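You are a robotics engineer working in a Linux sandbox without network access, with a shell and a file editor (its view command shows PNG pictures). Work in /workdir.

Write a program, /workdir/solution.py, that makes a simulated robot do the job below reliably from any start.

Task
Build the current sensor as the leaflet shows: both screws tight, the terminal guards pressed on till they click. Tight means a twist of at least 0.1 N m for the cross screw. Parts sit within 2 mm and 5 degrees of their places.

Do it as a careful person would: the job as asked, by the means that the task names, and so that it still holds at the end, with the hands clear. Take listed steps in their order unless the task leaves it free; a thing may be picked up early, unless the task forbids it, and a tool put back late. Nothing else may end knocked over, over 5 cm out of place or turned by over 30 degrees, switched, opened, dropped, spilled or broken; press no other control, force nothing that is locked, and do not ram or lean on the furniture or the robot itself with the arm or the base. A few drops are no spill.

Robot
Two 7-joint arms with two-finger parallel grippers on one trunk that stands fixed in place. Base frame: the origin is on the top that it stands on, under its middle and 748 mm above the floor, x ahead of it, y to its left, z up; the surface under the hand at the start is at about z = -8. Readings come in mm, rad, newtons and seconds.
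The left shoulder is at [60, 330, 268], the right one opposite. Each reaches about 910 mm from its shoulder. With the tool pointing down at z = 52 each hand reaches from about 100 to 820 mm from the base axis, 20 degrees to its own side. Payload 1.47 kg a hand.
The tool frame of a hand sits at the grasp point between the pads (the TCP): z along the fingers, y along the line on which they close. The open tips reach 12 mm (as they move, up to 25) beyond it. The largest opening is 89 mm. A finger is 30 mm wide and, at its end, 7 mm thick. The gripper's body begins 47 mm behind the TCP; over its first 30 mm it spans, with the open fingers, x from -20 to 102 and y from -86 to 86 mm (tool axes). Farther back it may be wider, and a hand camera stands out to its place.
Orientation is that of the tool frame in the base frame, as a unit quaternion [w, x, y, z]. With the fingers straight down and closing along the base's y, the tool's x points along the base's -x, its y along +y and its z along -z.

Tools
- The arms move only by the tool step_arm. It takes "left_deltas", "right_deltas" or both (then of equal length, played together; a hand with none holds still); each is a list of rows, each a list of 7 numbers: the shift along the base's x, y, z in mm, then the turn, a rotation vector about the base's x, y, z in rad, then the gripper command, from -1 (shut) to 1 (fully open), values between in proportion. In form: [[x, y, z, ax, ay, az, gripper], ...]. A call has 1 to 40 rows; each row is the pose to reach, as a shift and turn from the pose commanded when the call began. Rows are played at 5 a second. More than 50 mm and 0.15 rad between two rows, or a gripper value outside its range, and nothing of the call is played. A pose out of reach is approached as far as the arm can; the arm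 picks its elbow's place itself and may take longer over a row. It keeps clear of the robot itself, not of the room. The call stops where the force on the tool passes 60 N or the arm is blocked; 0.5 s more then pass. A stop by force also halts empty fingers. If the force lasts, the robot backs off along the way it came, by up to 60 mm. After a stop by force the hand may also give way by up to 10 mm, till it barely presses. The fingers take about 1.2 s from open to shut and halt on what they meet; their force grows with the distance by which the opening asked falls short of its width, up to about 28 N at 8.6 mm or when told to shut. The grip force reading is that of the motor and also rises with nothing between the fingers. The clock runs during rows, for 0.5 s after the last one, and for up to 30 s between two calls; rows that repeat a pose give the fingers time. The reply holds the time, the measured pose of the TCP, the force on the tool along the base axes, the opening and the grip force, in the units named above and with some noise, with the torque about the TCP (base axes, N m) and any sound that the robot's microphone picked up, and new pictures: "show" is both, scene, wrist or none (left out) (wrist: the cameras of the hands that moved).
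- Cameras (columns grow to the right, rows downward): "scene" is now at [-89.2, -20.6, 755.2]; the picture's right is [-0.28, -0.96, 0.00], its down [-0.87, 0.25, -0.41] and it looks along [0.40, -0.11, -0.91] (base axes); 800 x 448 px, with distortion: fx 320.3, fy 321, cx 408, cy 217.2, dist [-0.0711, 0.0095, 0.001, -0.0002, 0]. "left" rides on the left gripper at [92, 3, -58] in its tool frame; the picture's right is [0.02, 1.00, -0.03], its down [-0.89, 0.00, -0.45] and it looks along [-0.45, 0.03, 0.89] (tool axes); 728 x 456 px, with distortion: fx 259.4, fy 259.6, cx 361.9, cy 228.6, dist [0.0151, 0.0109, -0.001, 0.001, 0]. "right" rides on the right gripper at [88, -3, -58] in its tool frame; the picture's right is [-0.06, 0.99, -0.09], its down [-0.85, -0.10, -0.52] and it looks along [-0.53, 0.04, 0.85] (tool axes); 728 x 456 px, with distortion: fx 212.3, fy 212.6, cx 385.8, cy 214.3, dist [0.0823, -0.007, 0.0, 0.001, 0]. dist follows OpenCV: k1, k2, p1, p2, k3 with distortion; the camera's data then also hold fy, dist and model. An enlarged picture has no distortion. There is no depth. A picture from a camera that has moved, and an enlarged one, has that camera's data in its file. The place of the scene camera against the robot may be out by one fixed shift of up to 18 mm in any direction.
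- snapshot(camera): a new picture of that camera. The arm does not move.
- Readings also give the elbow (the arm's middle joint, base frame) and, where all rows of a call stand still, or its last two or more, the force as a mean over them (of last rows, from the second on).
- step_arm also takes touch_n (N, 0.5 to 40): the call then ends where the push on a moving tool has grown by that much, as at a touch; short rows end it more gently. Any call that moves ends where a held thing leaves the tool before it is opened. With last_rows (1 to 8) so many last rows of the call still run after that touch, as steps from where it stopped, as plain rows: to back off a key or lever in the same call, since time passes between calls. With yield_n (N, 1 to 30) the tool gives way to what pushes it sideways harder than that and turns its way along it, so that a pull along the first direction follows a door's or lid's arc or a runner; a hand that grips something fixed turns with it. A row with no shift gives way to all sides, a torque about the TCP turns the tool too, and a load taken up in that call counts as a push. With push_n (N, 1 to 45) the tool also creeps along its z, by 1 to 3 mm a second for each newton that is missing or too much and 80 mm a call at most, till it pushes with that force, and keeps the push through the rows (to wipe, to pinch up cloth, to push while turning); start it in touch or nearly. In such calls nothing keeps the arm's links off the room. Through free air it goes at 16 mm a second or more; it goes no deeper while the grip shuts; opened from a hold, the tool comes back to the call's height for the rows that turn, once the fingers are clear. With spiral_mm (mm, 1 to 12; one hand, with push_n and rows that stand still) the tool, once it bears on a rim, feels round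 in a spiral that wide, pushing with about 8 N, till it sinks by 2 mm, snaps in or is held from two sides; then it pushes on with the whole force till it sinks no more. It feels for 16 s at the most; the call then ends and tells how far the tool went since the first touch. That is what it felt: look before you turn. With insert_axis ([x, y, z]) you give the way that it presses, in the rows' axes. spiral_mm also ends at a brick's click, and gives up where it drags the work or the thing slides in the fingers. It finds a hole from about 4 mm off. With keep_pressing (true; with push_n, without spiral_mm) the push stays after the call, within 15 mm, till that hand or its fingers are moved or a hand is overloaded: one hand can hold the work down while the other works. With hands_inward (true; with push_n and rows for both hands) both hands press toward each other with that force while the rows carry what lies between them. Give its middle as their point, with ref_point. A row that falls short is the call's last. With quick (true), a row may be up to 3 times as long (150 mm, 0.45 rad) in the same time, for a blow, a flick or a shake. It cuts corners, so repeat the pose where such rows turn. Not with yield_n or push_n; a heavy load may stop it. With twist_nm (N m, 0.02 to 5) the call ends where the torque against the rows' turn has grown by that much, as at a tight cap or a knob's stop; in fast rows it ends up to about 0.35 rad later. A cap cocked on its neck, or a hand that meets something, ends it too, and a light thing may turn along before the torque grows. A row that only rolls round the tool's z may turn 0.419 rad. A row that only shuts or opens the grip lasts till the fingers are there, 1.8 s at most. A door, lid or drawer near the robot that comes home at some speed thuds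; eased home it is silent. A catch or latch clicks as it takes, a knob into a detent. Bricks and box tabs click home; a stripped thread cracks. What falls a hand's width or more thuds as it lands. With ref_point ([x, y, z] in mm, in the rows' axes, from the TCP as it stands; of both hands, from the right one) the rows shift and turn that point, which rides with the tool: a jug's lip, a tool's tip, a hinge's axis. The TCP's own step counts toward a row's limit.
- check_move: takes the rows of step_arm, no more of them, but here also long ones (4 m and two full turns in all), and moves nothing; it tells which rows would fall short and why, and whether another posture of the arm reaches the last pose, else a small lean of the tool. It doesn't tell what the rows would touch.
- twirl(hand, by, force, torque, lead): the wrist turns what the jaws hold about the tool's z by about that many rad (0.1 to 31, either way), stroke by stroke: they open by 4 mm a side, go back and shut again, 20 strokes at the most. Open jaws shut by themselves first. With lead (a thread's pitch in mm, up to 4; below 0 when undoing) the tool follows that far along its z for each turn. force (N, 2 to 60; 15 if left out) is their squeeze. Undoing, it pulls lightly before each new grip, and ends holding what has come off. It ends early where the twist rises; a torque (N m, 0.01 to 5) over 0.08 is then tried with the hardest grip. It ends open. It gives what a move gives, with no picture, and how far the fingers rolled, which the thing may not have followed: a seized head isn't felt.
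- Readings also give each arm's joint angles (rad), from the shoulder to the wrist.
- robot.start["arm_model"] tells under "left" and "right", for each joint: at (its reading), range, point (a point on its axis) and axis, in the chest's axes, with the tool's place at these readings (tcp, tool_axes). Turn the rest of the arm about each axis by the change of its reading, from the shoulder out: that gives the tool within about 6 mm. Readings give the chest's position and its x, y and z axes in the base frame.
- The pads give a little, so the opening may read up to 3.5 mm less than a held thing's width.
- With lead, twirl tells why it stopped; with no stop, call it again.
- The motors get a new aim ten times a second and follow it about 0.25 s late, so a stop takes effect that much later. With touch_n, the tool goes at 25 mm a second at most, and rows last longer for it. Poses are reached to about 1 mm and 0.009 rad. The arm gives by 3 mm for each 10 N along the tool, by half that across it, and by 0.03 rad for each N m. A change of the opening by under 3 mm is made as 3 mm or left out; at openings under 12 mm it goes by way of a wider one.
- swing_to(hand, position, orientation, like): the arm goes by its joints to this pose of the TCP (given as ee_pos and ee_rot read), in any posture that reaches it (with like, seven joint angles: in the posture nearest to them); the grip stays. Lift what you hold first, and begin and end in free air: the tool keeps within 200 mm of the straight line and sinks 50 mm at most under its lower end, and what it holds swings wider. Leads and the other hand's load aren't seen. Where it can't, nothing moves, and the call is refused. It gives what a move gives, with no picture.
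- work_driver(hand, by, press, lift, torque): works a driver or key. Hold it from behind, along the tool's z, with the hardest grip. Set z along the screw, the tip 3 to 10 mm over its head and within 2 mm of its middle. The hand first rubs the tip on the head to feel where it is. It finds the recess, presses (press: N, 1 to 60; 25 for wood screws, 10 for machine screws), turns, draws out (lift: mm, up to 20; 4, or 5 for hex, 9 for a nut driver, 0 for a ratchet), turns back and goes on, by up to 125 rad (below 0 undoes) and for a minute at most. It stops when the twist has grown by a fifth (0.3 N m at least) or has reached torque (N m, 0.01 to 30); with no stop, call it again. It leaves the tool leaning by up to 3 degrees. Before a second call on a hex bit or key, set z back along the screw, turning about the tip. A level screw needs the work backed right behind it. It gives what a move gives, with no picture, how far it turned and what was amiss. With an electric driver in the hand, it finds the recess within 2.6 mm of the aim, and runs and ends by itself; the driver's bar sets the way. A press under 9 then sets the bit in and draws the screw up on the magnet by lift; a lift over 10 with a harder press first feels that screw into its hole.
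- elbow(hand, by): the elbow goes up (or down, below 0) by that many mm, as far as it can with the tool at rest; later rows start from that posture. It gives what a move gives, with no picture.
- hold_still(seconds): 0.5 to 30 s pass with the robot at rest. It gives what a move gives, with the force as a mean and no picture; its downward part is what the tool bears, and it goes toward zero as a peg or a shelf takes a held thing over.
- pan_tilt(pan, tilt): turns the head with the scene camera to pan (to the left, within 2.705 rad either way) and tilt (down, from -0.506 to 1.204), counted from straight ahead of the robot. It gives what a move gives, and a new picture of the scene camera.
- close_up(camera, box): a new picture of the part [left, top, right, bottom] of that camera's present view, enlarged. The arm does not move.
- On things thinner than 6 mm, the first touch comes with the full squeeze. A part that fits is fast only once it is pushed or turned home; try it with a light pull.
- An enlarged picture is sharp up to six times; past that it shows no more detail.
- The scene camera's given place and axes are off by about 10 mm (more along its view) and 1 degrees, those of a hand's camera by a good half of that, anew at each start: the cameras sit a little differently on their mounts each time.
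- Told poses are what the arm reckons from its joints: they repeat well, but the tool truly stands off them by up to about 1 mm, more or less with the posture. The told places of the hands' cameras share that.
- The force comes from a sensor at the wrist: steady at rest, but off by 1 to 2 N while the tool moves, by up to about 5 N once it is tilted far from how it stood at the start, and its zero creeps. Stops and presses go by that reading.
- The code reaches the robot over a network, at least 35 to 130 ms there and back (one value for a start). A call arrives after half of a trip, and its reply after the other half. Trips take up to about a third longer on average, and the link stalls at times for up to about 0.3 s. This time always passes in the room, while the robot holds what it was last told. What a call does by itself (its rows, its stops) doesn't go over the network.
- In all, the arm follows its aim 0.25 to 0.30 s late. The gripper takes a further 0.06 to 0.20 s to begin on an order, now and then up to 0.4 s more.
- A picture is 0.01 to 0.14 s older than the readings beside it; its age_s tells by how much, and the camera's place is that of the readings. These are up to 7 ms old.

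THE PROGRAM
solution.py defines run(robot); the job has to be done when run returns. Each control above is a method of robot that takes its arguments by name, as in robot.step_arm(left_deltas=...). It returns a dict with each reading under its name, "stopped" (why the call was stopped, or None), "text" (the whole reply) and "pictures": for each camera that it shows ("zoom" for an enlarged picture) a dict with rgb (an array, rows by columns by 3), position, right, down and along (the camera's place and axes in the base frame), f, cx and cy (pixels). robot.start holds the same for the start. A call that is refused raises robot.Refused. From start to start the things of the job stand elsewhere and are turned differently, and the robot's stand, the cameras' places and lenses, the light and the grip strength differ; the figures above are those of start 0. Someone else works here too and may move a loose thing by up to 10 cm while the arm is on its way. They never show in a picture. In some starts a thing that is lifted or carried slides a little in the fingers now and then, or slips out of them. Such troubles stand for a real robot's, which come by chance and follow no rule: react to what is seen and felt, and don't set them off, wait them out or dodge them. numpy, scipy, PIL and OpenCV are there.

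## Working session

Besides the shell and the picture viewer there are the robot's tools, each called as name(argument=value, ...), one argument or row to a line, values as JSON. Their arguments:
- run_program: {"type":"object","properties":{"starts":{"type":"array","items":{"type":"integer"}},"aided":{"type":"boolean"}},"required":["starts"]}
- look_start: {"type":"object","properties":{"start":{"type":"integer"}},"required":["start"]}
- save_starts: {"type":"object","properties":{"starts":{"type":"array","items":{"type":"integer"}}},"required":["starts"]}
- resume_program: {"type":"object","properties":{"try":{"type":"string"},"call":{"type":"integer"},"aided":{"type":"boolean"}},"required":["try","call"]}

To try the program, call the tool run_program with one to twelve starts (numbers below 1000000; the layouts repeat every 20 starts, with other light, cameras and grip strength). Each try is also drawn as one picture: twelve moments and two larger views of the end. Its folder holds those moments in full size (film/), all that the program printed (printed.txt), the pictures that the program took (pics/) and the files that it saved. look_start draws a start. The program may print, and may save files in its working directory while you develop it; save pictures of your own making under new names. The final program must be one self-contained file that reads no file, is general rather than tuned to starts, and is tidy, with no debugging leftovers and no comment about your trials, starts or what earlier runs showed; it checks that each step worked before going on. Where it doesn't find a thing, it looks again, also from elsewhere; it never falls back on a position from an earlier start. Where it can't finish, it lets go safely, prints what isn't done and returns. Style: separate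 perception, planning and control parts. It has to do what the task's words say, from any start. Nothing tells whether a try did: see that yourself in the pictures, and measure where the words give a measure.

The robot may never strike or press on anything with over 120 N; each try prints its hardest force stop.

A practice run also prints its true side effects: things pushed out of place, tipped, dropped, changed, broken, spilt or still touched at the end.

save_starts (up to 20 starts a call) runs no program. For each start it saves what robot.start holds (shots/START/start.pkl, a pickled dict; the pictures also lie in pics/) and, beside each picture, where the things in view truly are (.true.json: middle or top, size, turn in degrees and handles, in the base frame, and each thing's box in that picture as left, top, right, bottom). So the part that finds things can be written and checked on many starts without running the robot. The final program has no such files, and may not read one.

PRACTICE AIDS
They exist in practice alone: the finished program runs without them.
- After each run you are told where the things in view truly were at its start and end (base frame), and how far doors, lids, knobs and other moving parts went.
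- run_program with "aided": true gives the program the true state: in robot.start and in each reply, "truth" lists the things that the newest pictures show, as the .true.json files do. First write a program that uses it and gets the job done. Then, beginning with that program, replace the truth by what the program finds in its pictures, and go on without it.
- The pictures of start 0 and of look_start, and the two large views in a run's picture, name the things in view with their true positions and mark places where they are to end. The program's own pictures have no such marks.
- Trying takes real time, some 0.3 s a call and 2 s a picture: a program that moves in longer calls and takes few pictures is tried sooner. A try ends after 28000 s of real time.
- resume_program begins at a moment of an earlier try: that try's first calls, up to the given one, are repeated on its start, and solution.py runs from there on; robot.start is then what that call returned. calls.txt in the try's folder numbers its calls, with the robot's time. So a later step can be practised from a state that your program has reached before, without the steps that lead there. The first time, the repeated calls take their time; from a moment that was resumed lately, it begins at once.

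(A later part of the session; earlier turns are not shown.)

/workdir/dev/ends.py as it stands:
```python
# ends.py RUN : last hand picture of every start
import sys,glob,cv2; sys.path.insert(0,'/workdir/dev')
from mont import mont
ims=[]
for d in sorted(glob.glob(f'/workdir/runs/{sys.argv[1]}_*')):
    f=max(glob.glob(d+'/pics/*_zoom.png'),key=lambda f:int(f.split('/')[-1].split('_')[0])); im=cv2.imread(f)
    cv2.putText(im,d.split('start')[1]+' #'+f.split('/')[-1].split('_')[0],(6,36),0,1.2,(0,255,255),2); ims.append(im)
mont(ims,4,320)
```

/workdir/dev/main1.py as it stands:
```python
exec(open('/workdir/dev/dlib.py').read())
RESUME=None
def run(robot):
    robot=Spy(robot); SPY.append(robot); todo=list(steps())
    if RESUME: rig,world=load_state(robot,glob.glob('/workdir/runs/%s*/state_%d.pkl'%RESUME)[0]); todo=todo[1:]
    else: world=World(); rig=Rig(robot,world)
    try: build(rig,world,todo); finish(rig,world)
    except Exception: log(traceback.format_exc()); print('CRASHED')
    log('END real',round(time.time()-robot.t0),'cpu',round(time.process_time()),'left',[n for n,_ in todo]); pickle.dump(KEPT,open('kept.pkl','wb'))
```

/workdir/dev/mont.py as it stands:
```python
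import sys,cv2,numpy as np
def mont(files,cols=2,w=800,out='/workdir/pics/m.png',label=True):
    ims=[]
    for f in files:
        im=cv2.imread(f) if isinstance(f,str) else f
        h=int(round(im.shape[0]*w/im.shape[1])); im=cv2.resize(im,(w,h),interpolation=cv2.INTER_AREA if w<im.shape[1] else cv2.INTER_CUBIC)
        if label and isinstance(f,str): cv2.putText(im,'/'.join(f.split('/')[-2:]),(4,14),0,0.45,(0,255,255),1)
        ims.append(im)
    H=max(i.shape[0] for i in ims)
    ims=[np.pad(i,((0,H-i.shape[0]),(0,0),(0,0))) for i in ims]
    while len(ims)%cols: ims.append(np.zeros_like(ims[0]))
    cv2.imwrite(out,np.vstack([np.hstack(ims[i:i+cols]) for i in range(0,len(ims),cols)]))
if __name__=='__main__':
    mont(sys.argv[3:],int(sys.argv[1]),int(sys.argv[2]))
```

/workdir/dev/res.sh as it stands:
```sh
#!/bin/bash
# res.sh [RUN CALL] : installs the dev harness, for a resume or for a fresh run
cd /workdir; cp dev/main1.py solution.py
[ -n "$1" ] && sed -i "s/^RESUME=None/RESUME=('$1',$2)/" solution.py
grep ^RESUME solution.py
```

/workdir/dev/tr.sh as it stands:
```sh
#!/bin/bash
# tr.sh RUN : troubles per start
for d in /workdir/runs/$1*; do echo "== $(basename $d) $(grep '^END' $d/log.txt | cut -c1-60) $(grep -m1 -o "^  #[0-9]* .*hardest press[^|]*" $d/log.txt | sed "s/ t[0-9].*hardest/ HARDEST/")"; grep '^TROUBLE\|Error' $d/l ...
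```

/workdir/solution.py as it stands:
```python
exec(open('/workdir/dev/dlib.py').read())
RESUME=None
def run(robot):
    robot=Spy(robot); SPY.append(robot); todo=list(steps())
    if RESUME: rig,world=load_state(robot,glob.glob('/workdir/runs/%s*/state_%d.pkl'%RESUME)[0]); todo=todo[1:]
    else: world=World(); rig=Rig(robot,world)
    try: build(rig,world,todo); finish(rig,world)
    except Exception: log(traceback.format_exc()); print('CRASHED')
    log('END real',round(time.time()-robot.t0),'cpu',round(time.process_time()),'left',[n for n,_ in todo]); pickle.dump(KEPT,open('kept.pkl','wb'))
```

```bash
cd /workdir && ls runs/066_start607; grep -n -i "force" runs/066_start607/printed.txt | head; grep -n -i "stop" runs/066_start607/calls.txt | grep -v -i "touch\|push on\|grown\|grew" | head; head -5 runs/066_start607/calls.txt; cat dev/cl.py; cat dev/dlib.py
```

```text
calls.txt
film
film.png
kept
kept.pkl
log.txt
printed.txt
solution.py
state_1000.pkl
state_137.pkl
state_179.pkl
state_225.pkl
state_269.pkl
state_293.pkl
state_359.pkl
state_404.pkl
state_447.pkl
state_501.pkl
state_576.pkl
state_622.pkl
state_663.pkl
state_729.pkl
state_73.pkl
state_793.pkl
state_942.pkl
1 1.1 s pan_tilt
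2 5.0 s swing_to
3 9.2 s swing_to
4 9.2 s close_up
5 9.2 s close_up
# cl.py RUN a b [exclude regex] : log between two calls
import re,sys,glob,os
L=open(glob.glob(f'/workdir/runs/{sys.argv[1]}*')[0]+'/log.txt').read().split('\n'); a,b=map(int,sys.argv[2:4]); n=0
for l in L:
    m=re.match(r'  #(\d+) ',l)
    if m: n=int(m[1])
    if a<=n<=b and not re.search(r'close_up|snapshot|every row is in|1x\[[ 0.-]{22,}[-\d. ]{4,6}\] ->'+('|'+sys.argv[4] if len(sys.argv)>4 else ''),l):
        l=re.sub(' +',' ',l).replace('[ ','[').replace(' ]',']').replace('. ',' ').replace('step_arm ','').replace('_deltas=',' ').replace('np.float64','').replace('array','')
        l=re.sub(r' M\[[^]]*\]','',l); l=re.sub(r' t\d+\.\d','',l); l=re.sub(r'stopped in row (\d+) \(\w+ hand\)',r'STOP\1',l).replace('-0 ','0 ')
        print(l[:int(os.environ.get('W',170))])
# development harness: loads src, logs calls, keeps pictures
import builtins,glob,os,pickle,time,traceback,sys
for _f in sorted(glob.glob('/workdir/src/[0-9]*.py')): exec(compile(open(_f).read(),_f,'exec'))
np.set_printoptions(precision=2,suppress=True,linewidth=220)
_log=open('log.txt','w')
def log(*a): builtins.print(*a,file=_log,flush=True)
class Spy:
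    def __init__(s,robot): s._r=robot; s.start=robot.start; s.Refused=robot.Refused; s.n=0; s.truth={}; s.t0=time.time()
    def __getattr__(s,name):
        f=getattr(s._r,name)
        def g(**kw):
            if time.time()-s.t0>LIMIT[0]: raise TimeoutError('real time')
            s.n+=1; side='left' if 'left_deltas' in kw else 'right' if 'right_deltas' in kw else kw.get('hand')
            short={k:(f'{len(v)}x{np.array(v[-1])}' if k.endswith('deltas') else np.array(v) if isinstance(v,list) else v) for k,v in kw.items() if k!='orientation'}
            short=' '.join(f'{k}={v}' for k,v in short.items())
            try: r=f(**kw)
            except s.Refused as e: log(f'  #{s.n} {name} {short} REFUSED {e}'); raise
            if name=='check_move': log(f'  #{s.n} {name} {short} {r["text"][:200]}')
            elif side and 't' in r:
                extra=r['text'].split('head pan, tilt')[-1].split('\n',1)[1:]
                log(f'  #{s.n} t{r["t"]} {name} {short} -> {r[side+"_ee_pos"]} F{r[side+"_ft_force"]} M{r[side+"_moment"]} g{r[side+"_finger_gap"]}', np.array(r[side+'_joint angles']) if name=='swing_to' or len(kw.get(side+'_deltas',()))>5 else '', ' | '.join(extra).replace('\n',' | ').replace('the force on the tool changed by as much as was asked; the commanded pose now lies on the row\'s line, as far along as the tool got','TOUCH')[:400],*[f'{k}={r[k]}' for k in r if 'sound' in k or 'heard' in k])
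            else: log(f'  #{s.n} {name} {short}')
            s.last=r
            return r
        return g
def stash(p):
    os.makedirs('kept',exist_ok=True); path=os.path.abspath(f'kept/{len(KEPT)}.jpg'); cv2.imwrite(path,p.rgb[:,:,::-1],[cv2.IMWRITE_JPEG_QUALITY,97,cv2.IMWRITE_JPEG_SAMPLING_FACTOR,cv2.IMWRITE_JPEG_SAMPLING_FACTOR_444]); return path
def pack(p,**kw): return dict(rgb=stash(p),f=p.focal[0],fy=p.focal[1],cx=p.centre[0],cy=p.centre[1],dist=p.dist,camera=p.camera,name=p.name,hands=[(sh.gap,T) for sh,T in p.screens],**kw)
KEPT=[]; SPY=[]; LIMIT=[8000]
def keep(pictures,label,**kw):
    for p in pictures: KEPT.append(pack(p,label=label,n=SPY[0].n,truth=SPY[0].last.get('truth'),**kw))
def world_state(world):
    kn=lambda t: t.kind.name if t.kind else None
    return dict(more={k:getattr(world,k) for k in ('base_home','surveyed')},homes={k.name:v for k,v in world.homes.items()},table=world.table,scale=world.scale,things=[(kn(t),{k:v for k,v in t.__dict__.items() if k not in('kind','shape')}) for t in world.things])
def save_state(rig,world,name):
    st=dict(n=SPY[0].n,backdrop=world.backdrop.__dict__,**world_state(world),
      cams=[(c.told,c.error) for c in (rig.scene,*[a.camera for a in rig.arms])],opening=[a.opening for a in rig.arms],start={k:v for k,v in SPY[0].start.items()})
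    pickle.dump(st,open(f'state_{name}.pkl','wb'))
def load_state(robot,path):
    st=pickle.load(open(path,'rb')); now=robot.start; robot.start=st['start']; robot.n=st['n']; world=World(); rig=Rig(robot,world)
    world.__dict__.update(st.get('more',{})); world.table=st['table']; world.resize(st['scale']); world.backdrop.__dict__.update(st['backdrop'])
    for i,(k,d) in enumerate(st['things']):
        if i>1: kind=next(x for x in KINDS if x.name==k); world.things.append(Thing(kind,world.shape(kind),None))
        world.things[i].__dict__.update(d)
    world.homes={k:st['homes'][k.name] for k in KINDS if k.name in st['homes']}
    for c,(t,e) in zip((rig.scene,*[a.camera for a in rig.arms]),st['cams']): c.told,c.error=t,e
    for a,o in zip(rig.arms,st['opening']): a.opening=o
    rig.call('hold_still',seconds=0.5)
    return rig,world
```

```bash
cd /workdir && grep -n "passed\|60 N\|overload\|blocked" runs/066_start607/log.txt | cut -c1-420 | head; bash dev/tr.sh 066 2>/dev/null | grep -A12 607 | cut -c1-200 | head -30
```

```text
1331:  #999 t1455.7 step_arm left_deltas=12x[ 0.  0.  0.  0.  0.  0. -1.] push_n=34 -> [291.4, 47.7, 60.7] F[-1.9, 2.9, 6.2] M[0.02, -0.12, -0.02] g0.0 [ 2.39 -0.16 -1.54  2.6  -0.28  0.59 -0.48] heard: snap | stops so far: 1, the hardest at 68 N | stopped in row 7 (left hand): the force on the tool passed its limit at 68 N (the readings are from after the stop); the commanded pose is now the measured one heard=snap
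== 066_start607 END real 2854 cpu 263 left [] 
  Lost(bar has slipped out of fingers) [put_in,insert,travel,pass_through,play,check_load] call 293
== 066_start608 END real 2442 cpu 248 left [] 
== 066_start611 END real 2782 cpu 276 left [] 
  Lost(sensing block has been moved) [fetch,take,seize] call 485
  Lost(hood has slipped out of fingers) [put_in,insert,travel,pass_through,play,check_load] call 618
== 066_start615 END real 8006 cpu 2712 left ['screw 2', 'tightening the scre 
  Lost(sensing block has been moved) [fetch,take,seize] call 374
  Lost(screw lies where no hand gets at it) [fetch] call 852
  Lost(screw lies where no camera gets near) [fetch,make_way,hover] call 895 923 951
  Lost(screw is not where it seemed to be) [fetch,make_way,take,seize,make_sure_of] call 979 1170
  Lost(screw is not where it seemed to be) [fetch,make_way,make_sure_of] call 1223
  Lost(screw is not where it seemed to be) [fetch,make_way,take,seize,make_sure_of] call 1506
```

```bash
cd /workdir && W=260 python3 dev/cl.py 066_start607 990 1002; grep -h "guard pressed\|push_n=\(14\|24\|34\|45\)" runs/066_start*/log.txt runs/063_start*/log.txt | sed 's/\[ 0\.  0\.  0\.  0\.  0\.  0\. -1\.\]//; s/M\[[^]]*\]//; s/\[[^,]*\]//' | cut -c1-200 | head -120
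```

```text
 #991 left 14x[-21 -359 -220 0 0 -1.58 -1.] -> [289.2, 51.0, 99.9] F[-0.9, 0.1, 0.4] g0.0 [2.07 -0.37 -1.21 2.58 -0.51 0.77 -0.31] 
base 0.8 [0.09 -1.79 0.59] -2
 #994 left 1x[1 -2 -26 0 0 0 -1.] touch_n=3.0 -> [290.3, 49.0, 74.3] F[-0.7, -0.3, 0.4] g0.0 
 #995 left 1x[0 0 -8 0 0 0 -1.] touch_n=3.0 -> [290.5, 48.9, 66.5] F[-0.9, -0.2, 0.2] g0.0 
 #996 left 1x[-1 0 -9 0 0 0 -1.] touch_n=3.0 -> [289.7, 48.7, 62.3] F[-0.6, -0.2, 1.6] g0.0 STOP1: TOUCH
guard height True 1.8245243640242492
 #997 left 12x[0 0 0 0 0 0 -1.] push_n=14 -> [290.9, 47.6, 61.6] F[-1.8, 2.6, 9.6] g0.0 [2.33 -0.19 -1.49 2.61 -0.35 0.58 -0.43] 
 #998 left 12x[0 0 0 0 0 0 -1.] push_n=24 -> [291.3, 47.4, 61.3] F[-5.8, 8.2, 22.1] g0.0 [2.35 -0.17 -1.5 2.61 -0.33 0.58 -0.45] 
 #999 left 12x[0 0 0 0 0 0 -1.] push_n=34 -> [291.4, 47.7, 60.7] F[-1.9, 2.9, 6.2] g0.0 [2.39 -0.16 -1.54 2.6 -0.28 0.59 -0.48] heard: snap | stops so far: 1, the hardest at 68 N | STOP7: the force on the tool passed its limit at 68 N (the readings are from af
guard pressed snap 0.2245243640242549 [-1.9 2.9 6.2]
 #1000 left 5x[0 0 50 0 0 0 -1.] -> [290.9, 47.6, 110.7] F[-0.7, -0.2, 0.1] g0.0 stops so far: 1, the hardest at 68 N
===== terminal guard call 1000 real 2666
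plans [('left', 3.3, [377.0, -125.0, 4.0])] cpu 249
 #1001 left 2x[0 0 0 0 0 0 -0.47] -> [290.9, 47.6, 110.3] F[-0.7, -0.3, 0.1] g24.1 stops so far: 1, the hardest at 68 N
guard pressed snap 0.2628228771835097 
  #3832 t4150.9 step_arm left_deltas=12x push_n=14 -> [360.3, 71.8, 60.3] F[-4.4, 2.8, 13.3]  g0.0  heard: snap | stops so far: 1 heard=snap
guard pressed snap 0.2515884110399753 
guard pressed snap 1.2847291537781302 
guard pressed snap 0.7361138728497778 
guard pressed snap 0.5364709026534058 
guard pressed snap 0.6243152024521663 
  #1282 t1951.1 step_arm right_deltas=12x push_n=14 -> [284.2, 147.7, 54.7] F[-2.8, -5.4, 13.4]  g0.0  
  #1283 t1954.2 step_arm right_deltas=12x push_n=24 -> [283.9, 147.9, 53.5] F[-5.6, -9.3, 24.8]  g0.0  heard: snap heard=snap
guard pressed snap -0.3213234027198979 
  #1336 t2020.5 step_arm left_deltas=12x push_n=14 -> [369.9, 139.6, 55.3] F[-2.4, -0.1, 13.6]  g0.0  
  #1337 t2023.6 step_arm left_deltas=12x push_n=24 -> [370.0, 139.7, 54.1] F[-6.5, 2.4, 24.0]  g0.0  heard: snap heard=snap
guard pressed snap -0.09045331033579629 
  #1023 t1544.3 step_arm left_deltas=12x push_n=14 -> [306.1, 115.4, 54.6] F[-1.9, 2.3, 12.9]  g0.0  
  #1024 t1547.2 step_arm left_deltas=12x push_n=24 -> [306.7, 115.0, 54.0] F[-3.8, 5.5, 23.0]  g0.0  
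  #1025 t1550.2 step_arm left_deltas=12x push_n=34 -> [307.1, 114.4, 52.9] F[-7.1, 8.2, 33.6]  g0.0  heard: snap heard=snap
guard pressed snap -0.5310156309068645 
  #1120 t1636.9 step_arm left_deltas=12x push_n=14 -> [388.2, 114.3, 53.4] F[-3.1, 4.5, 14.0]  g0.0  heard: snap heard=snap
guard pressed snap -0.07763304706656271 
guard pressed snap 0.966798458346112 
guard pressed snap 1.2668210178114876 
  #997 t1450.8 step_arm left_deltas=12x push_n=14 -> [290.9, 47.6, 61.6] F[-1.8, 2.6, 9.6]  g0.0  
  #998 t1453.8 step_arm left_deltas=12x push_n=24 -> [291.3, 47.4, 61.3] F[-5.8, 8.2, 22.1]  g0.0  
  #999 t1455.7 step_arm left_deltas=12x push_n=34 -> [291.4, 47.7, 60.7] F[-1.9, 2.9, 6.2]  g0.0  heard: snap | stops so far: 1, the hardest at 68 N | stopped in row 7 (left hand): the force on the to
guard pressed snap 0.2245243640242549 
  #1048 t1519.9 step_arm left_deltas=12x push_n=14 -> [379.9, 46.1, 62.2] F[-3.6, 2.5, 13.4]  g0.0  stops so far: 1, the hardest at 68 N
  #1049 t1522.9 step_arm left_deltas=12x push_n=24 -> [380.2, 46.0, 62.0] F[-6.6, 5.1, 21.5]  g0.0  stops so far: 1, the hardest at 68 N
  #1050 t1525.9 step_arm left_deltas=12x push_n=34 -> [380.2, 46.4, 60.6] F[-10.9, 9.8, 33.7]  g0.0  heard: snap | stops so far: 1, the hardest at 68 N heard=snap
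guard pressed snap -0.09485714756523578 
guard pressed snap 0.01145999031109568 
  #994 t1473.0 step_arm left_deltas=12x push_n=14 -> [404.4, 92.8, 55.1] F[-3.8, 1.5, 13.3]  g0.0  heard: snap heard=snap
guard pressed snap 0.035560071246528935 
guard pressed snap 1.066227571770149 
guard pressed snap 0.045072112546776566 
  #1307 t1852.4 step_arm left_deltas=12x push_n=14 -> [316.6, -7.8, 54.7] F[-3.2, 4.5, 13.8]  g0.0  
  #1308 t1855.5 step_arm left_deltas=12x push_n=24 -> [316.9, -8.3, 54.4] F[-5.7, 6.8, 23.5]  g0.0  
  #1309 t1858.5 step_arm left_deltas=12x push_n=34 -> [317.2, -8.8, 53.6] F[-8.7, 9.6, 33.1]  g0.0  heard: snap heard=snap
guard pressed snap -0.3253850241591394 
  #1366 t1947.3 step_arm left_deltas=12x push_n=14 -> [406.5, -0.4, 54.3] F[-4.4, 2.7, 15.2]  g0.0  
  #1367 t1950.4 step_arm left_deltas=12x push_n=24 -> [406.8, -0.5, 54.2] F[-7.7, 5.0, 23.0]  g0.0  
  #1368 t1953.4 step_arm left_deltas=12x push_n=34 -> [406.7, -0.4, 53.0] F[-11.9, 9.4, 33.4]  g0.0  heard: snap heard=snap
guard pressed snap -1.0030895059511096 
guard pressed snap 0.5239978145055559 
guard pressed snap 0.9841680639419863 
guard pressed snap 0.42341965556374106 
  #1450 t2182.8 step_arm right_deltas=12x push_n=14 -> [407.8, -57.3, 55.8] F[-4.7, -3.5, 13.8]  g0.0  heard: snap heard=snap
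guard pressed snap -0.6359145450301398 
guard pressed snap 0.7548025685098096 
  #1003 t1488.8 step_arm left_deltas=12x push_n=14 -> [380.6, 50.0, 60.0] F[-2.9, 4.1, 15.2]  g0.0  heard: snap heard=snap
guard pressed snap -0.6023478150170121 
guard pressed snap 0.6140553188484859 
  #1082 t1537.1 step_arm right_deltas=12x push_n=14 -> [390.1, -42.3, 61.5] F[-3.5, -2.2, 12.9]  g0.0  
  #1083 t1540.2 step_arm right_deltas=12x push_n=24 -> [390.5, -41.7, 61.2] F[-6.7, -5.0, 23.5]  g0.0  
  #1084 t1543.2 step_arm right_deltas=12x push_n=34 -> [391.0, -41.1, 60.8] F[-8.9, -6.5, 33.1]  g0.0  
  #1085 t1546.2 step_arm right_deltas=12x push_n=45 -> [390.8, -41.0, 59.8] F[-13.6, -9.0, 44.6]  g0.0  heard: snap heard=snap
guard pressed snap -0.6963430704017952 
guard pressed snap 0.49411973222107264 
guard pressed snap 1.0066599508733702 
  #989 t1441.6 step_arm left_deltas=12x push_n=14 -> [318.8, 88.8, 55.4] F[-3.0, 5.0, 13.4]  g0.0  
  #990 t1444.6 step_arm left_deltas=12x push_n=24 -> [318.6, 88.7, 54.2] F[-8.4, 7.7, 23.3]  g0.0  heard: snap heard=snap
guard pressed snap 0.5912149255844952 
  #1075 t1561.2 step_arm left_deltas=12x push_n=14 -> [405.2, 89.2, 54.4] F[-5.7, 3.2, 12.6]  g0.0  heard: snap heard=snap
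guard pressed snap -0.21786242650741627 
  #933 t1488.8 step_arm left_deltas=12x push_n=14 -> [317.1, -10.2, 53.7] F[-4.5, 4.8, 13.5]  g0.0  heard: snap heard=snap
guard pressed snap 0.23329015104695827 
  #989 t1571.8 step_arm left_deltas=12x push_n=14 -> [405.6, -0.8, 53.5] F[-5.2, 4.0, 14.0]  g0.0  heard: snap heard=snap
guard pressed snap -0.034481875265072404 
  #941 t1441.1 step_arm left_deltas=12x push_n=14 -> [303.8, -4.4, 58.1] F[-2.6, 2.5, 12.1]  g0.0  
  #942 t1444.1 step_arm left_deltas=12x push_n=24 -> [304.4, -5.7, 57.1] F[-6.3, 5.3, 23.2]  g0.0  heard: snap heard=snap
guard pressed snap -0.1310945620547912 
  #1000 t1529.9 step_arm left_deltas=12x push_n=14 -> [395.5, 3.7, 58.3] F[-3.3, 3.1, 13.0]  g0.0  
  #1001 t1532.9 step_arm left_deltas=12x push_n=24 -> [395.5, 4.1, 57.0] F[-7.8, 7.1, 25.2]  g0.0  heard: snap heard=snap
guard pressed snap -1.0738033040385773 
  #1138 t1677.1 step_arm left_deltas=12x push_n=14 -> [276.0, 61.1, 60.1] F[-3.7, 3.8, 12.3]  g0.0  heard: snap | stops so far: 1 heard=snap
guard pressed snap -0.18624239025588452 
guard pressed  -3.4459012459732463 
guard pressed  -3.1341345430038388 
guard pressed snap 0.7511959698591255 
guard pressed snap 1.2818908286587174 
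  #1025 t1571.2 step_arm right_deltas=12x push_n=14 -> [307.5, -97.4, 60.8] F[-3.3, -3.3, 14.1]  g0.0  
  #1026 t1574.2 step_arm right_deltas=12x push_n=24 -> [307.7, -97.5, 59.6] F[-6.2, -5.2, 23.4]  g0.0  heard: snap heard=snap
guard pressed snap -0.5750040748194678 
  #1075 t1631.2 step_arm right_deltas=12x push_n=14 -> [397.8, -92.5, 60.8] F[-3.1, -3.3, 14.2]  g0.0  
  #1076 t1634.2 step_arm right_deltas=12x push_n=24 -> [397.8, -92.1, 59.5] F[-5.5, -5.1, 24.1]  g0.0  heard: snap heard=snap
guard pressed snap -0.7051697059293645 
guard pressed snap 1.0217716457809587 
guard pressed snap 0.854242941882724 
```

```bash
cd /workdir && rm -rf runs/*/pics && bash dev/res.sh && sed -i 's/LIMIT=\[8000\]/LIMIT=[5000]/' dev/dlib.py
```

```text
RESUME=None
```

run_program(
  starts=[615,619,409],
)

```text
start 615: the program ran to its end; ended at 1633 s after 1125 calls; force stops 0; side effects: none; picture: runs/067_start615/film.png
truly, at the start (base frame, mm): steel core middle [158.0, 196.0, 2.0], turned 99.0 degrees; copper bar middle [432.0, 253.0, 4.0], turned -79.0 degrees; sensing block middle [244.0, 98.0, -3.0], turned 87.0 degrees; steel core middle [242.0, 176.0, 2.0], turned -64.0 degrees; copper bar middle [417.0, 179.0, 4.0], turned -105.0 degrees; sensing block middle [144.0, 22.0, -3.0], turned 146.0 degrees; steel core middle [342.0, 173.0, 2.0], turned -36.0 degrees; copper bar middle [389.0, 116.0, -8.0], turned -98.0 degrees; sensing block middle [185.0, 292.0, -3.0], turned 172.0 degrees; long circuit board middle [256.0, -232.0, 7.0], turned -133.0 degrees; sensor hood middle [340.0, -378.0, 2.0], turned 174.0 degrees; cross screw middle [255.0, -29.0, -6.0], turned -8.0 degrees; terminal guard middle [187.0, -225.0, -3.0], turned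 -95.0 degrees; cross screw middle [343.0, -239.0, -6.0], turned 173.0 degrees; terminal guard middle [156.0, -131.0, -3.0], turned 26.0 degrees; cross screwdriver middle [457.0, -144.0, 5.0], turned -105.0 degrees
truly, at the end (base frame, mm): copper bar middle [324.0, -70.0, 13.0], turned -97.0 degrees; sensing block middle [334.0, 19.0, 22.0], turned -97.0 degrees; steel core middle [329.0, -25.0, 16.0], turned -97.0 degrees; copper bar middle [335.0, 19.0, 13.0], turned -97.0 degrees; steel core middle [324.0, -70.0, 16.0], turned -97.0 degrees; copper bar middle [330.0, -25.0, 13.0], turned -97.0 degrees; long circuit board middle [329.0, -25.0, 40.0], turned -97.0 degrees; sensor hood middle [329.0, -26.0, 28.0], turned -97.0 degrees; cross screw middle [320.0, -99.0, 36.0], turned -111.0 degrees; terminal guard middle [373.0, -31.0, 22.0], turned 83.0 degrees; cross screw middle [338.0, 48.0, 36.0], turned -123.0 degrees; terminal guard middle [286.0, -20.0, 22.0], turned -97.0 degrees; capacitor middle [581.0, 272.0, 13.0], turned -119.0 degrees; capacitor middle [604.0, 309.0, 13.0], turned -122.0 degrees; cross screwdriver middle [459.0, -145.0, 5.0], turned -106.0 degrees
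The current sensor is built.

start 619: the program ran to its end; ended at 1745 s after 1232 calls; force stops 0; side effects: none; picture: runs/067_start619/film.png
truly, at the start (base frame, mm): steel core middle [266.0, 200.0, 6.0], turned 157.0 degrees; copper bar middle [381.0, 280.0, -4.0], turned -105.0 degrees; sensing block middle [255.0, 353.0, 1.0], turned 71.0 degrees; steel core middle [122.0, -9.0, 6.0], turned -48.0 degrees; copper bar middle [340.0, 108.0, -4.0], turned -84.0 degrees; sensing block middle [144.0, 225.0, 1.0], turned -2.0 degrees; steel core middle [242.0, 249.0, 6.0], turned -29.0 degrees; copper bar middle [390.0, 177.0, 8.0], turned -96.0 degrees; sensing block middle [203.0, 34.0, 1.0], turned -135.0 degrees; long circuit board middle [301.0, -281.0, 9.0], turned -111.0 degrees; sensor hood middle [415.0, -310.0, 5.0], turned -67.0 degrees; cross screw middle [182.0, -277.0, -2.0], turned 45.0 degrees; terminal guard middle [132.0, -132.0, 1.0], turned 154.0 degrees; cross screw middle [425.0, 85.0, -2.0], turned 111.0 degrees; terminal guard middle [618.0, -274.0, 1.0], turned -93.0 degrees; cross screwdriver middle [459.0, -96.0, 9.0], turned -104.0 degrees
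truly, at the end (base frame, mm): steel core middle [343.0, -39.0, 20.0], turned 96.0 degrees; copper bar middle [339.0, 4.0, 17.0], turned -84.0 degrees; sensing block middle [339.0, 5.0, 26.0], turned -84.0 degrees; copper bar middle [343.0, -39.0, 17.0], turned -84.0 degrees; steel core middle [338.0, 4.0, 20.0], turned -84.0 degrees; copper bar middle [347.0, -81.0, 17.0], turned 96.0 degrees; long circuit board middle [343.0, -38.0, 43.0], turned -84.0 degrees; sensor hood middle [342.0, -38.0, 32.0], turned -84.0 degrees; cross screw middle [351.0, -110.0, 39.0], turned 124.0 degrees; terminal guard middle [301.0, -43.0, 26.0], turned -84.0 degrees; cross screw middle [335.0, 32.0, 39.0], turned -45.0 degrees; terminal guard middle [385.0, -34.0, 26.0], turned 96.0 degrees; capacitor middle [531.0, 377.0, 16.0], turned -88.0 degrees; capacitor middle [532.0, 336.0, 16.0], turned -85.0 degrees; heat sink middle [544.0, 516.0, 9.0], turned -90.0 degrees; capacitor middle [576.0, 383.0, 16.0], turned -85.0 degrees
The current sensor is built.

start 409: the program ran to its end; ended at 1864 s after 1321 calls; force stops 0; side effects: none; picture: runs/067_start409/film.png
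truly, at the start (base frame, mm): steel core middle [298.0, 234.0, 10.0], turned -73.0 degrees; copper bar middle [308.0, 366.0, 1.0], turned -77.0 degrees; sensing block middle [198.0, 369.0, 6.0], turned 144.0 degrees; steel core middle [428.0, 419.0, 10.0], turned 142.0 degrees; copper bar middle [370.0, 304.0, 13.0], turned -88.0 degrees; sensing block middle [88.0, 122.0, 6.0], turned -179.0 degrees; steel core middle [213.0, -17.0, 10.0], turned 46.0 degrees; copper bar middle [366.0, 263.0, 13.0], turned -79.0 degrees; sensing block middle [9.0, 190.0, 6.0], turned -94.0 degrees; long circuit board middle [209.0, -265.0, 8.0], turned -165.0 degrees; sensor hood middle [469.0, -199.0, 10.0], turned 6.0 degrees; cross screw middle [220.0, 172.0, 3.0], turned 99.0 degrees; terminal guard middle [172.0, -151.0, 6.0], turned -165.0 degrees; terminal guard middle [141.0, -64.0, 6.0], turned 111.0 degrees; capacitor middle [544.0, 406.0, 22.0], turned -80.0 degrees; capacitor middle [539.0, 447.0, 22.0], turned -83.0 degrees
truly, at the end (base frame, mm): steel core middle [315.0, 66.0, 24.0], turned -86.0 degrees; copper bar middle [315.0, 66.0, 21.0], turned -86.0 degrees; steel core middle [312.0, 108.0, 24.0], turned -86.0 degrees; copper bar middle [312.0, 108.0, 21.0], turned -86.0 degrees; copper bar middle [318.0, 25.0, 21.0], turned -86.0 degrees; long circuit board middle [315.0, 66.0, 46.0], turned -86.0 degrees; sensor hood middle [315.0, 66.0, 35.0], turned -86.0 degrees; cross screw middle [319.0, -2.0, 42.0], turned -138.0 degrees; terminal guard middle [274.0, 64.0, 30.0], turned 93.0 degrees; cross screw middle [310.0, 135.0, 42.0], turned 158.0 degrees; terminal guard middle [355.0, 69.0, 30.0], turned 94.0 degrees; capacitor middle [539.0, 447.0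, 22.0], turned -83.0 degrees; capacitor middle [544.0, 406.0, 22.0], turned -80.0 degrees; capacitor middle [587.0, 457.0, 22.0], turned -80.0 degrees; capacitor middle [593.0, 414.0, 22.0], turned -81.0 degrees; parts bin middle [589.0, 435.0, 31.0], turned -81.0 degrees
The current sensor is built.
```

```bash
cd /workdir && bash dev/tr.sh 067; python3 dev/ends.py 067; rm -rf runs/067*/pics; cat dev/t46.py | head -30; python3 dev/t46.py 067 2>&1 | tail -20
```

```text
== 067_start409 END real 2612 cpu 343 left [] 
  Lost(core has slipped out of fingers) [put_in,insert,travel,pass_through,play,check_load] call 118
  Lost(core did not come between fingers) [fetch,take,seize,grasp] call 299
  Unreachable(right arm finds no way to [  8. 190.  93.]) [fetch,take,seize,travel] call 626
  Lost(hood has slipped out of fingers) [put_in,insert,travel,pass_through,play,check_load] call 811
== 067_start615 END real 2454 cpu 291 left [] 
  Lost(bar has slipped out of fingers) [put_in,insert,travel,pass_through,play,check_load] call 332
  Unreachable(left arm finds no way to [ 458. -133.  150.]) [tighten_screws,fetch,take,seize,travel] call 864
== 067_start619 END real 2680 cpu 301 left [] 
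  Trouble(screw has shifted in fingers) [put_in,insert,look] call 786
  Unreachable(left arm finds no way to [459. -86. 153.]) [tighten_screws,fetch,take,seize,travel] call 874
# screws in the hand: first measurement against the nominal, and the outcome
import glob,re,os
for d in sorted(glob.glob('/workdir/runs/0[456]*')):
    if not os.path.exists(d+'/log.txt'): continue
    on=False; out=[]
    for l in open(d+'/log.txt'):
        if l.startswith('====='): on='= screw' in l; new=True
        if not on: continue
        if l.startswith('held'):
            v=[float(x) for x in re.findall(r'-?\d+\.\d*',l)]
            if v[0]<0.72 or max(map(abs,v[1:4]))>1.5 or abs(v[5])>40: out.append('h%.2f[%.1f %.1f|%d]'%(v[0],v[1],v[3],v[5]))
        if l.startswith('crept'): out.append('c')
        if l.startswith('seated'): out.append('S'+l.split()[1])
        if l.startswith('TROUBLE'): out.append('T:'+l.split('screw')[-1][:16].strip().replace(' ','_'))
    if any(o[0]=='h' or o[:3]=='T:d' for o in out) or out.count('c')>3: print(os.path.basename(d)[:3],d.split('start')[1],' '.join(out).replace('c c','cc')[:200])
042 136 c S0.64 T:lies_where_no_h T:is_not_where_it T:is_not_where_it T:is_not_where_it T:is_not_where_it T:did_not_come_be T:is_not_where_it T:is_not_where_it
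042 139 h0.93[0.0 -0.6|58] cc cc cc c h0.96[0.0 -0.4|49] cc c T:does_not_go_in' cc S0.81 T:TROUBLE_Unreacha c S0.83
042 143 T:is_not_where_it c S0.73 T:TROUBLE_Unreacha T:did_not_come_be c S0.74
046 156 c S0.8 c h0.91[-0.1 -1.5|-6] S0.86
050 206 T:did_not_come_be T:lies_where_no_cc S0.81 c S0.79
063 319 c S0.85 T:did_not_come_be c S0.89
063 324 h0.84[-6.9 6.5|346] T:has_shifted_in c S0.69 c S0.83
066 409 c S0.32 T:does_not_sit_in T:lies_where_no_h cc cc cc cc cc T:does_not_go_in' S0.88 cc cc cc cc cc T:does_not_go_in' S0.85 cc cc cc cc cc T:does_not_go_in' S0.87 cc cc cc cc cc T:does_not_go_in' S0.9 c
066 600 c h0.77[-2.1 1.1|31] cc cc S0.72 c S0.76
066 607 h0.89[-2.2 1.2|49] c S0.79 c S0.83
066 618 c S0.64 h0.82[-2.9 5.2|308] T:has_shifted_in c S0.65
066 619 h0.82[-5.2 4.8|297] h0.70[0.1 0.2|2] c h0.70[0.1 0.1|1] S0.3 T:does_not_sit_in T:lies_where_no_h c S0.72 T:is_not_where_it T:is_not_where_it T:lies_where_no_h T:lies_where_no_h T:lies_where_no_h T:is_
067 619 c S0.73 S0.74 h0.83[-5.2 4.7|275] T:has_shifted_in c S0.7 S0.76
```

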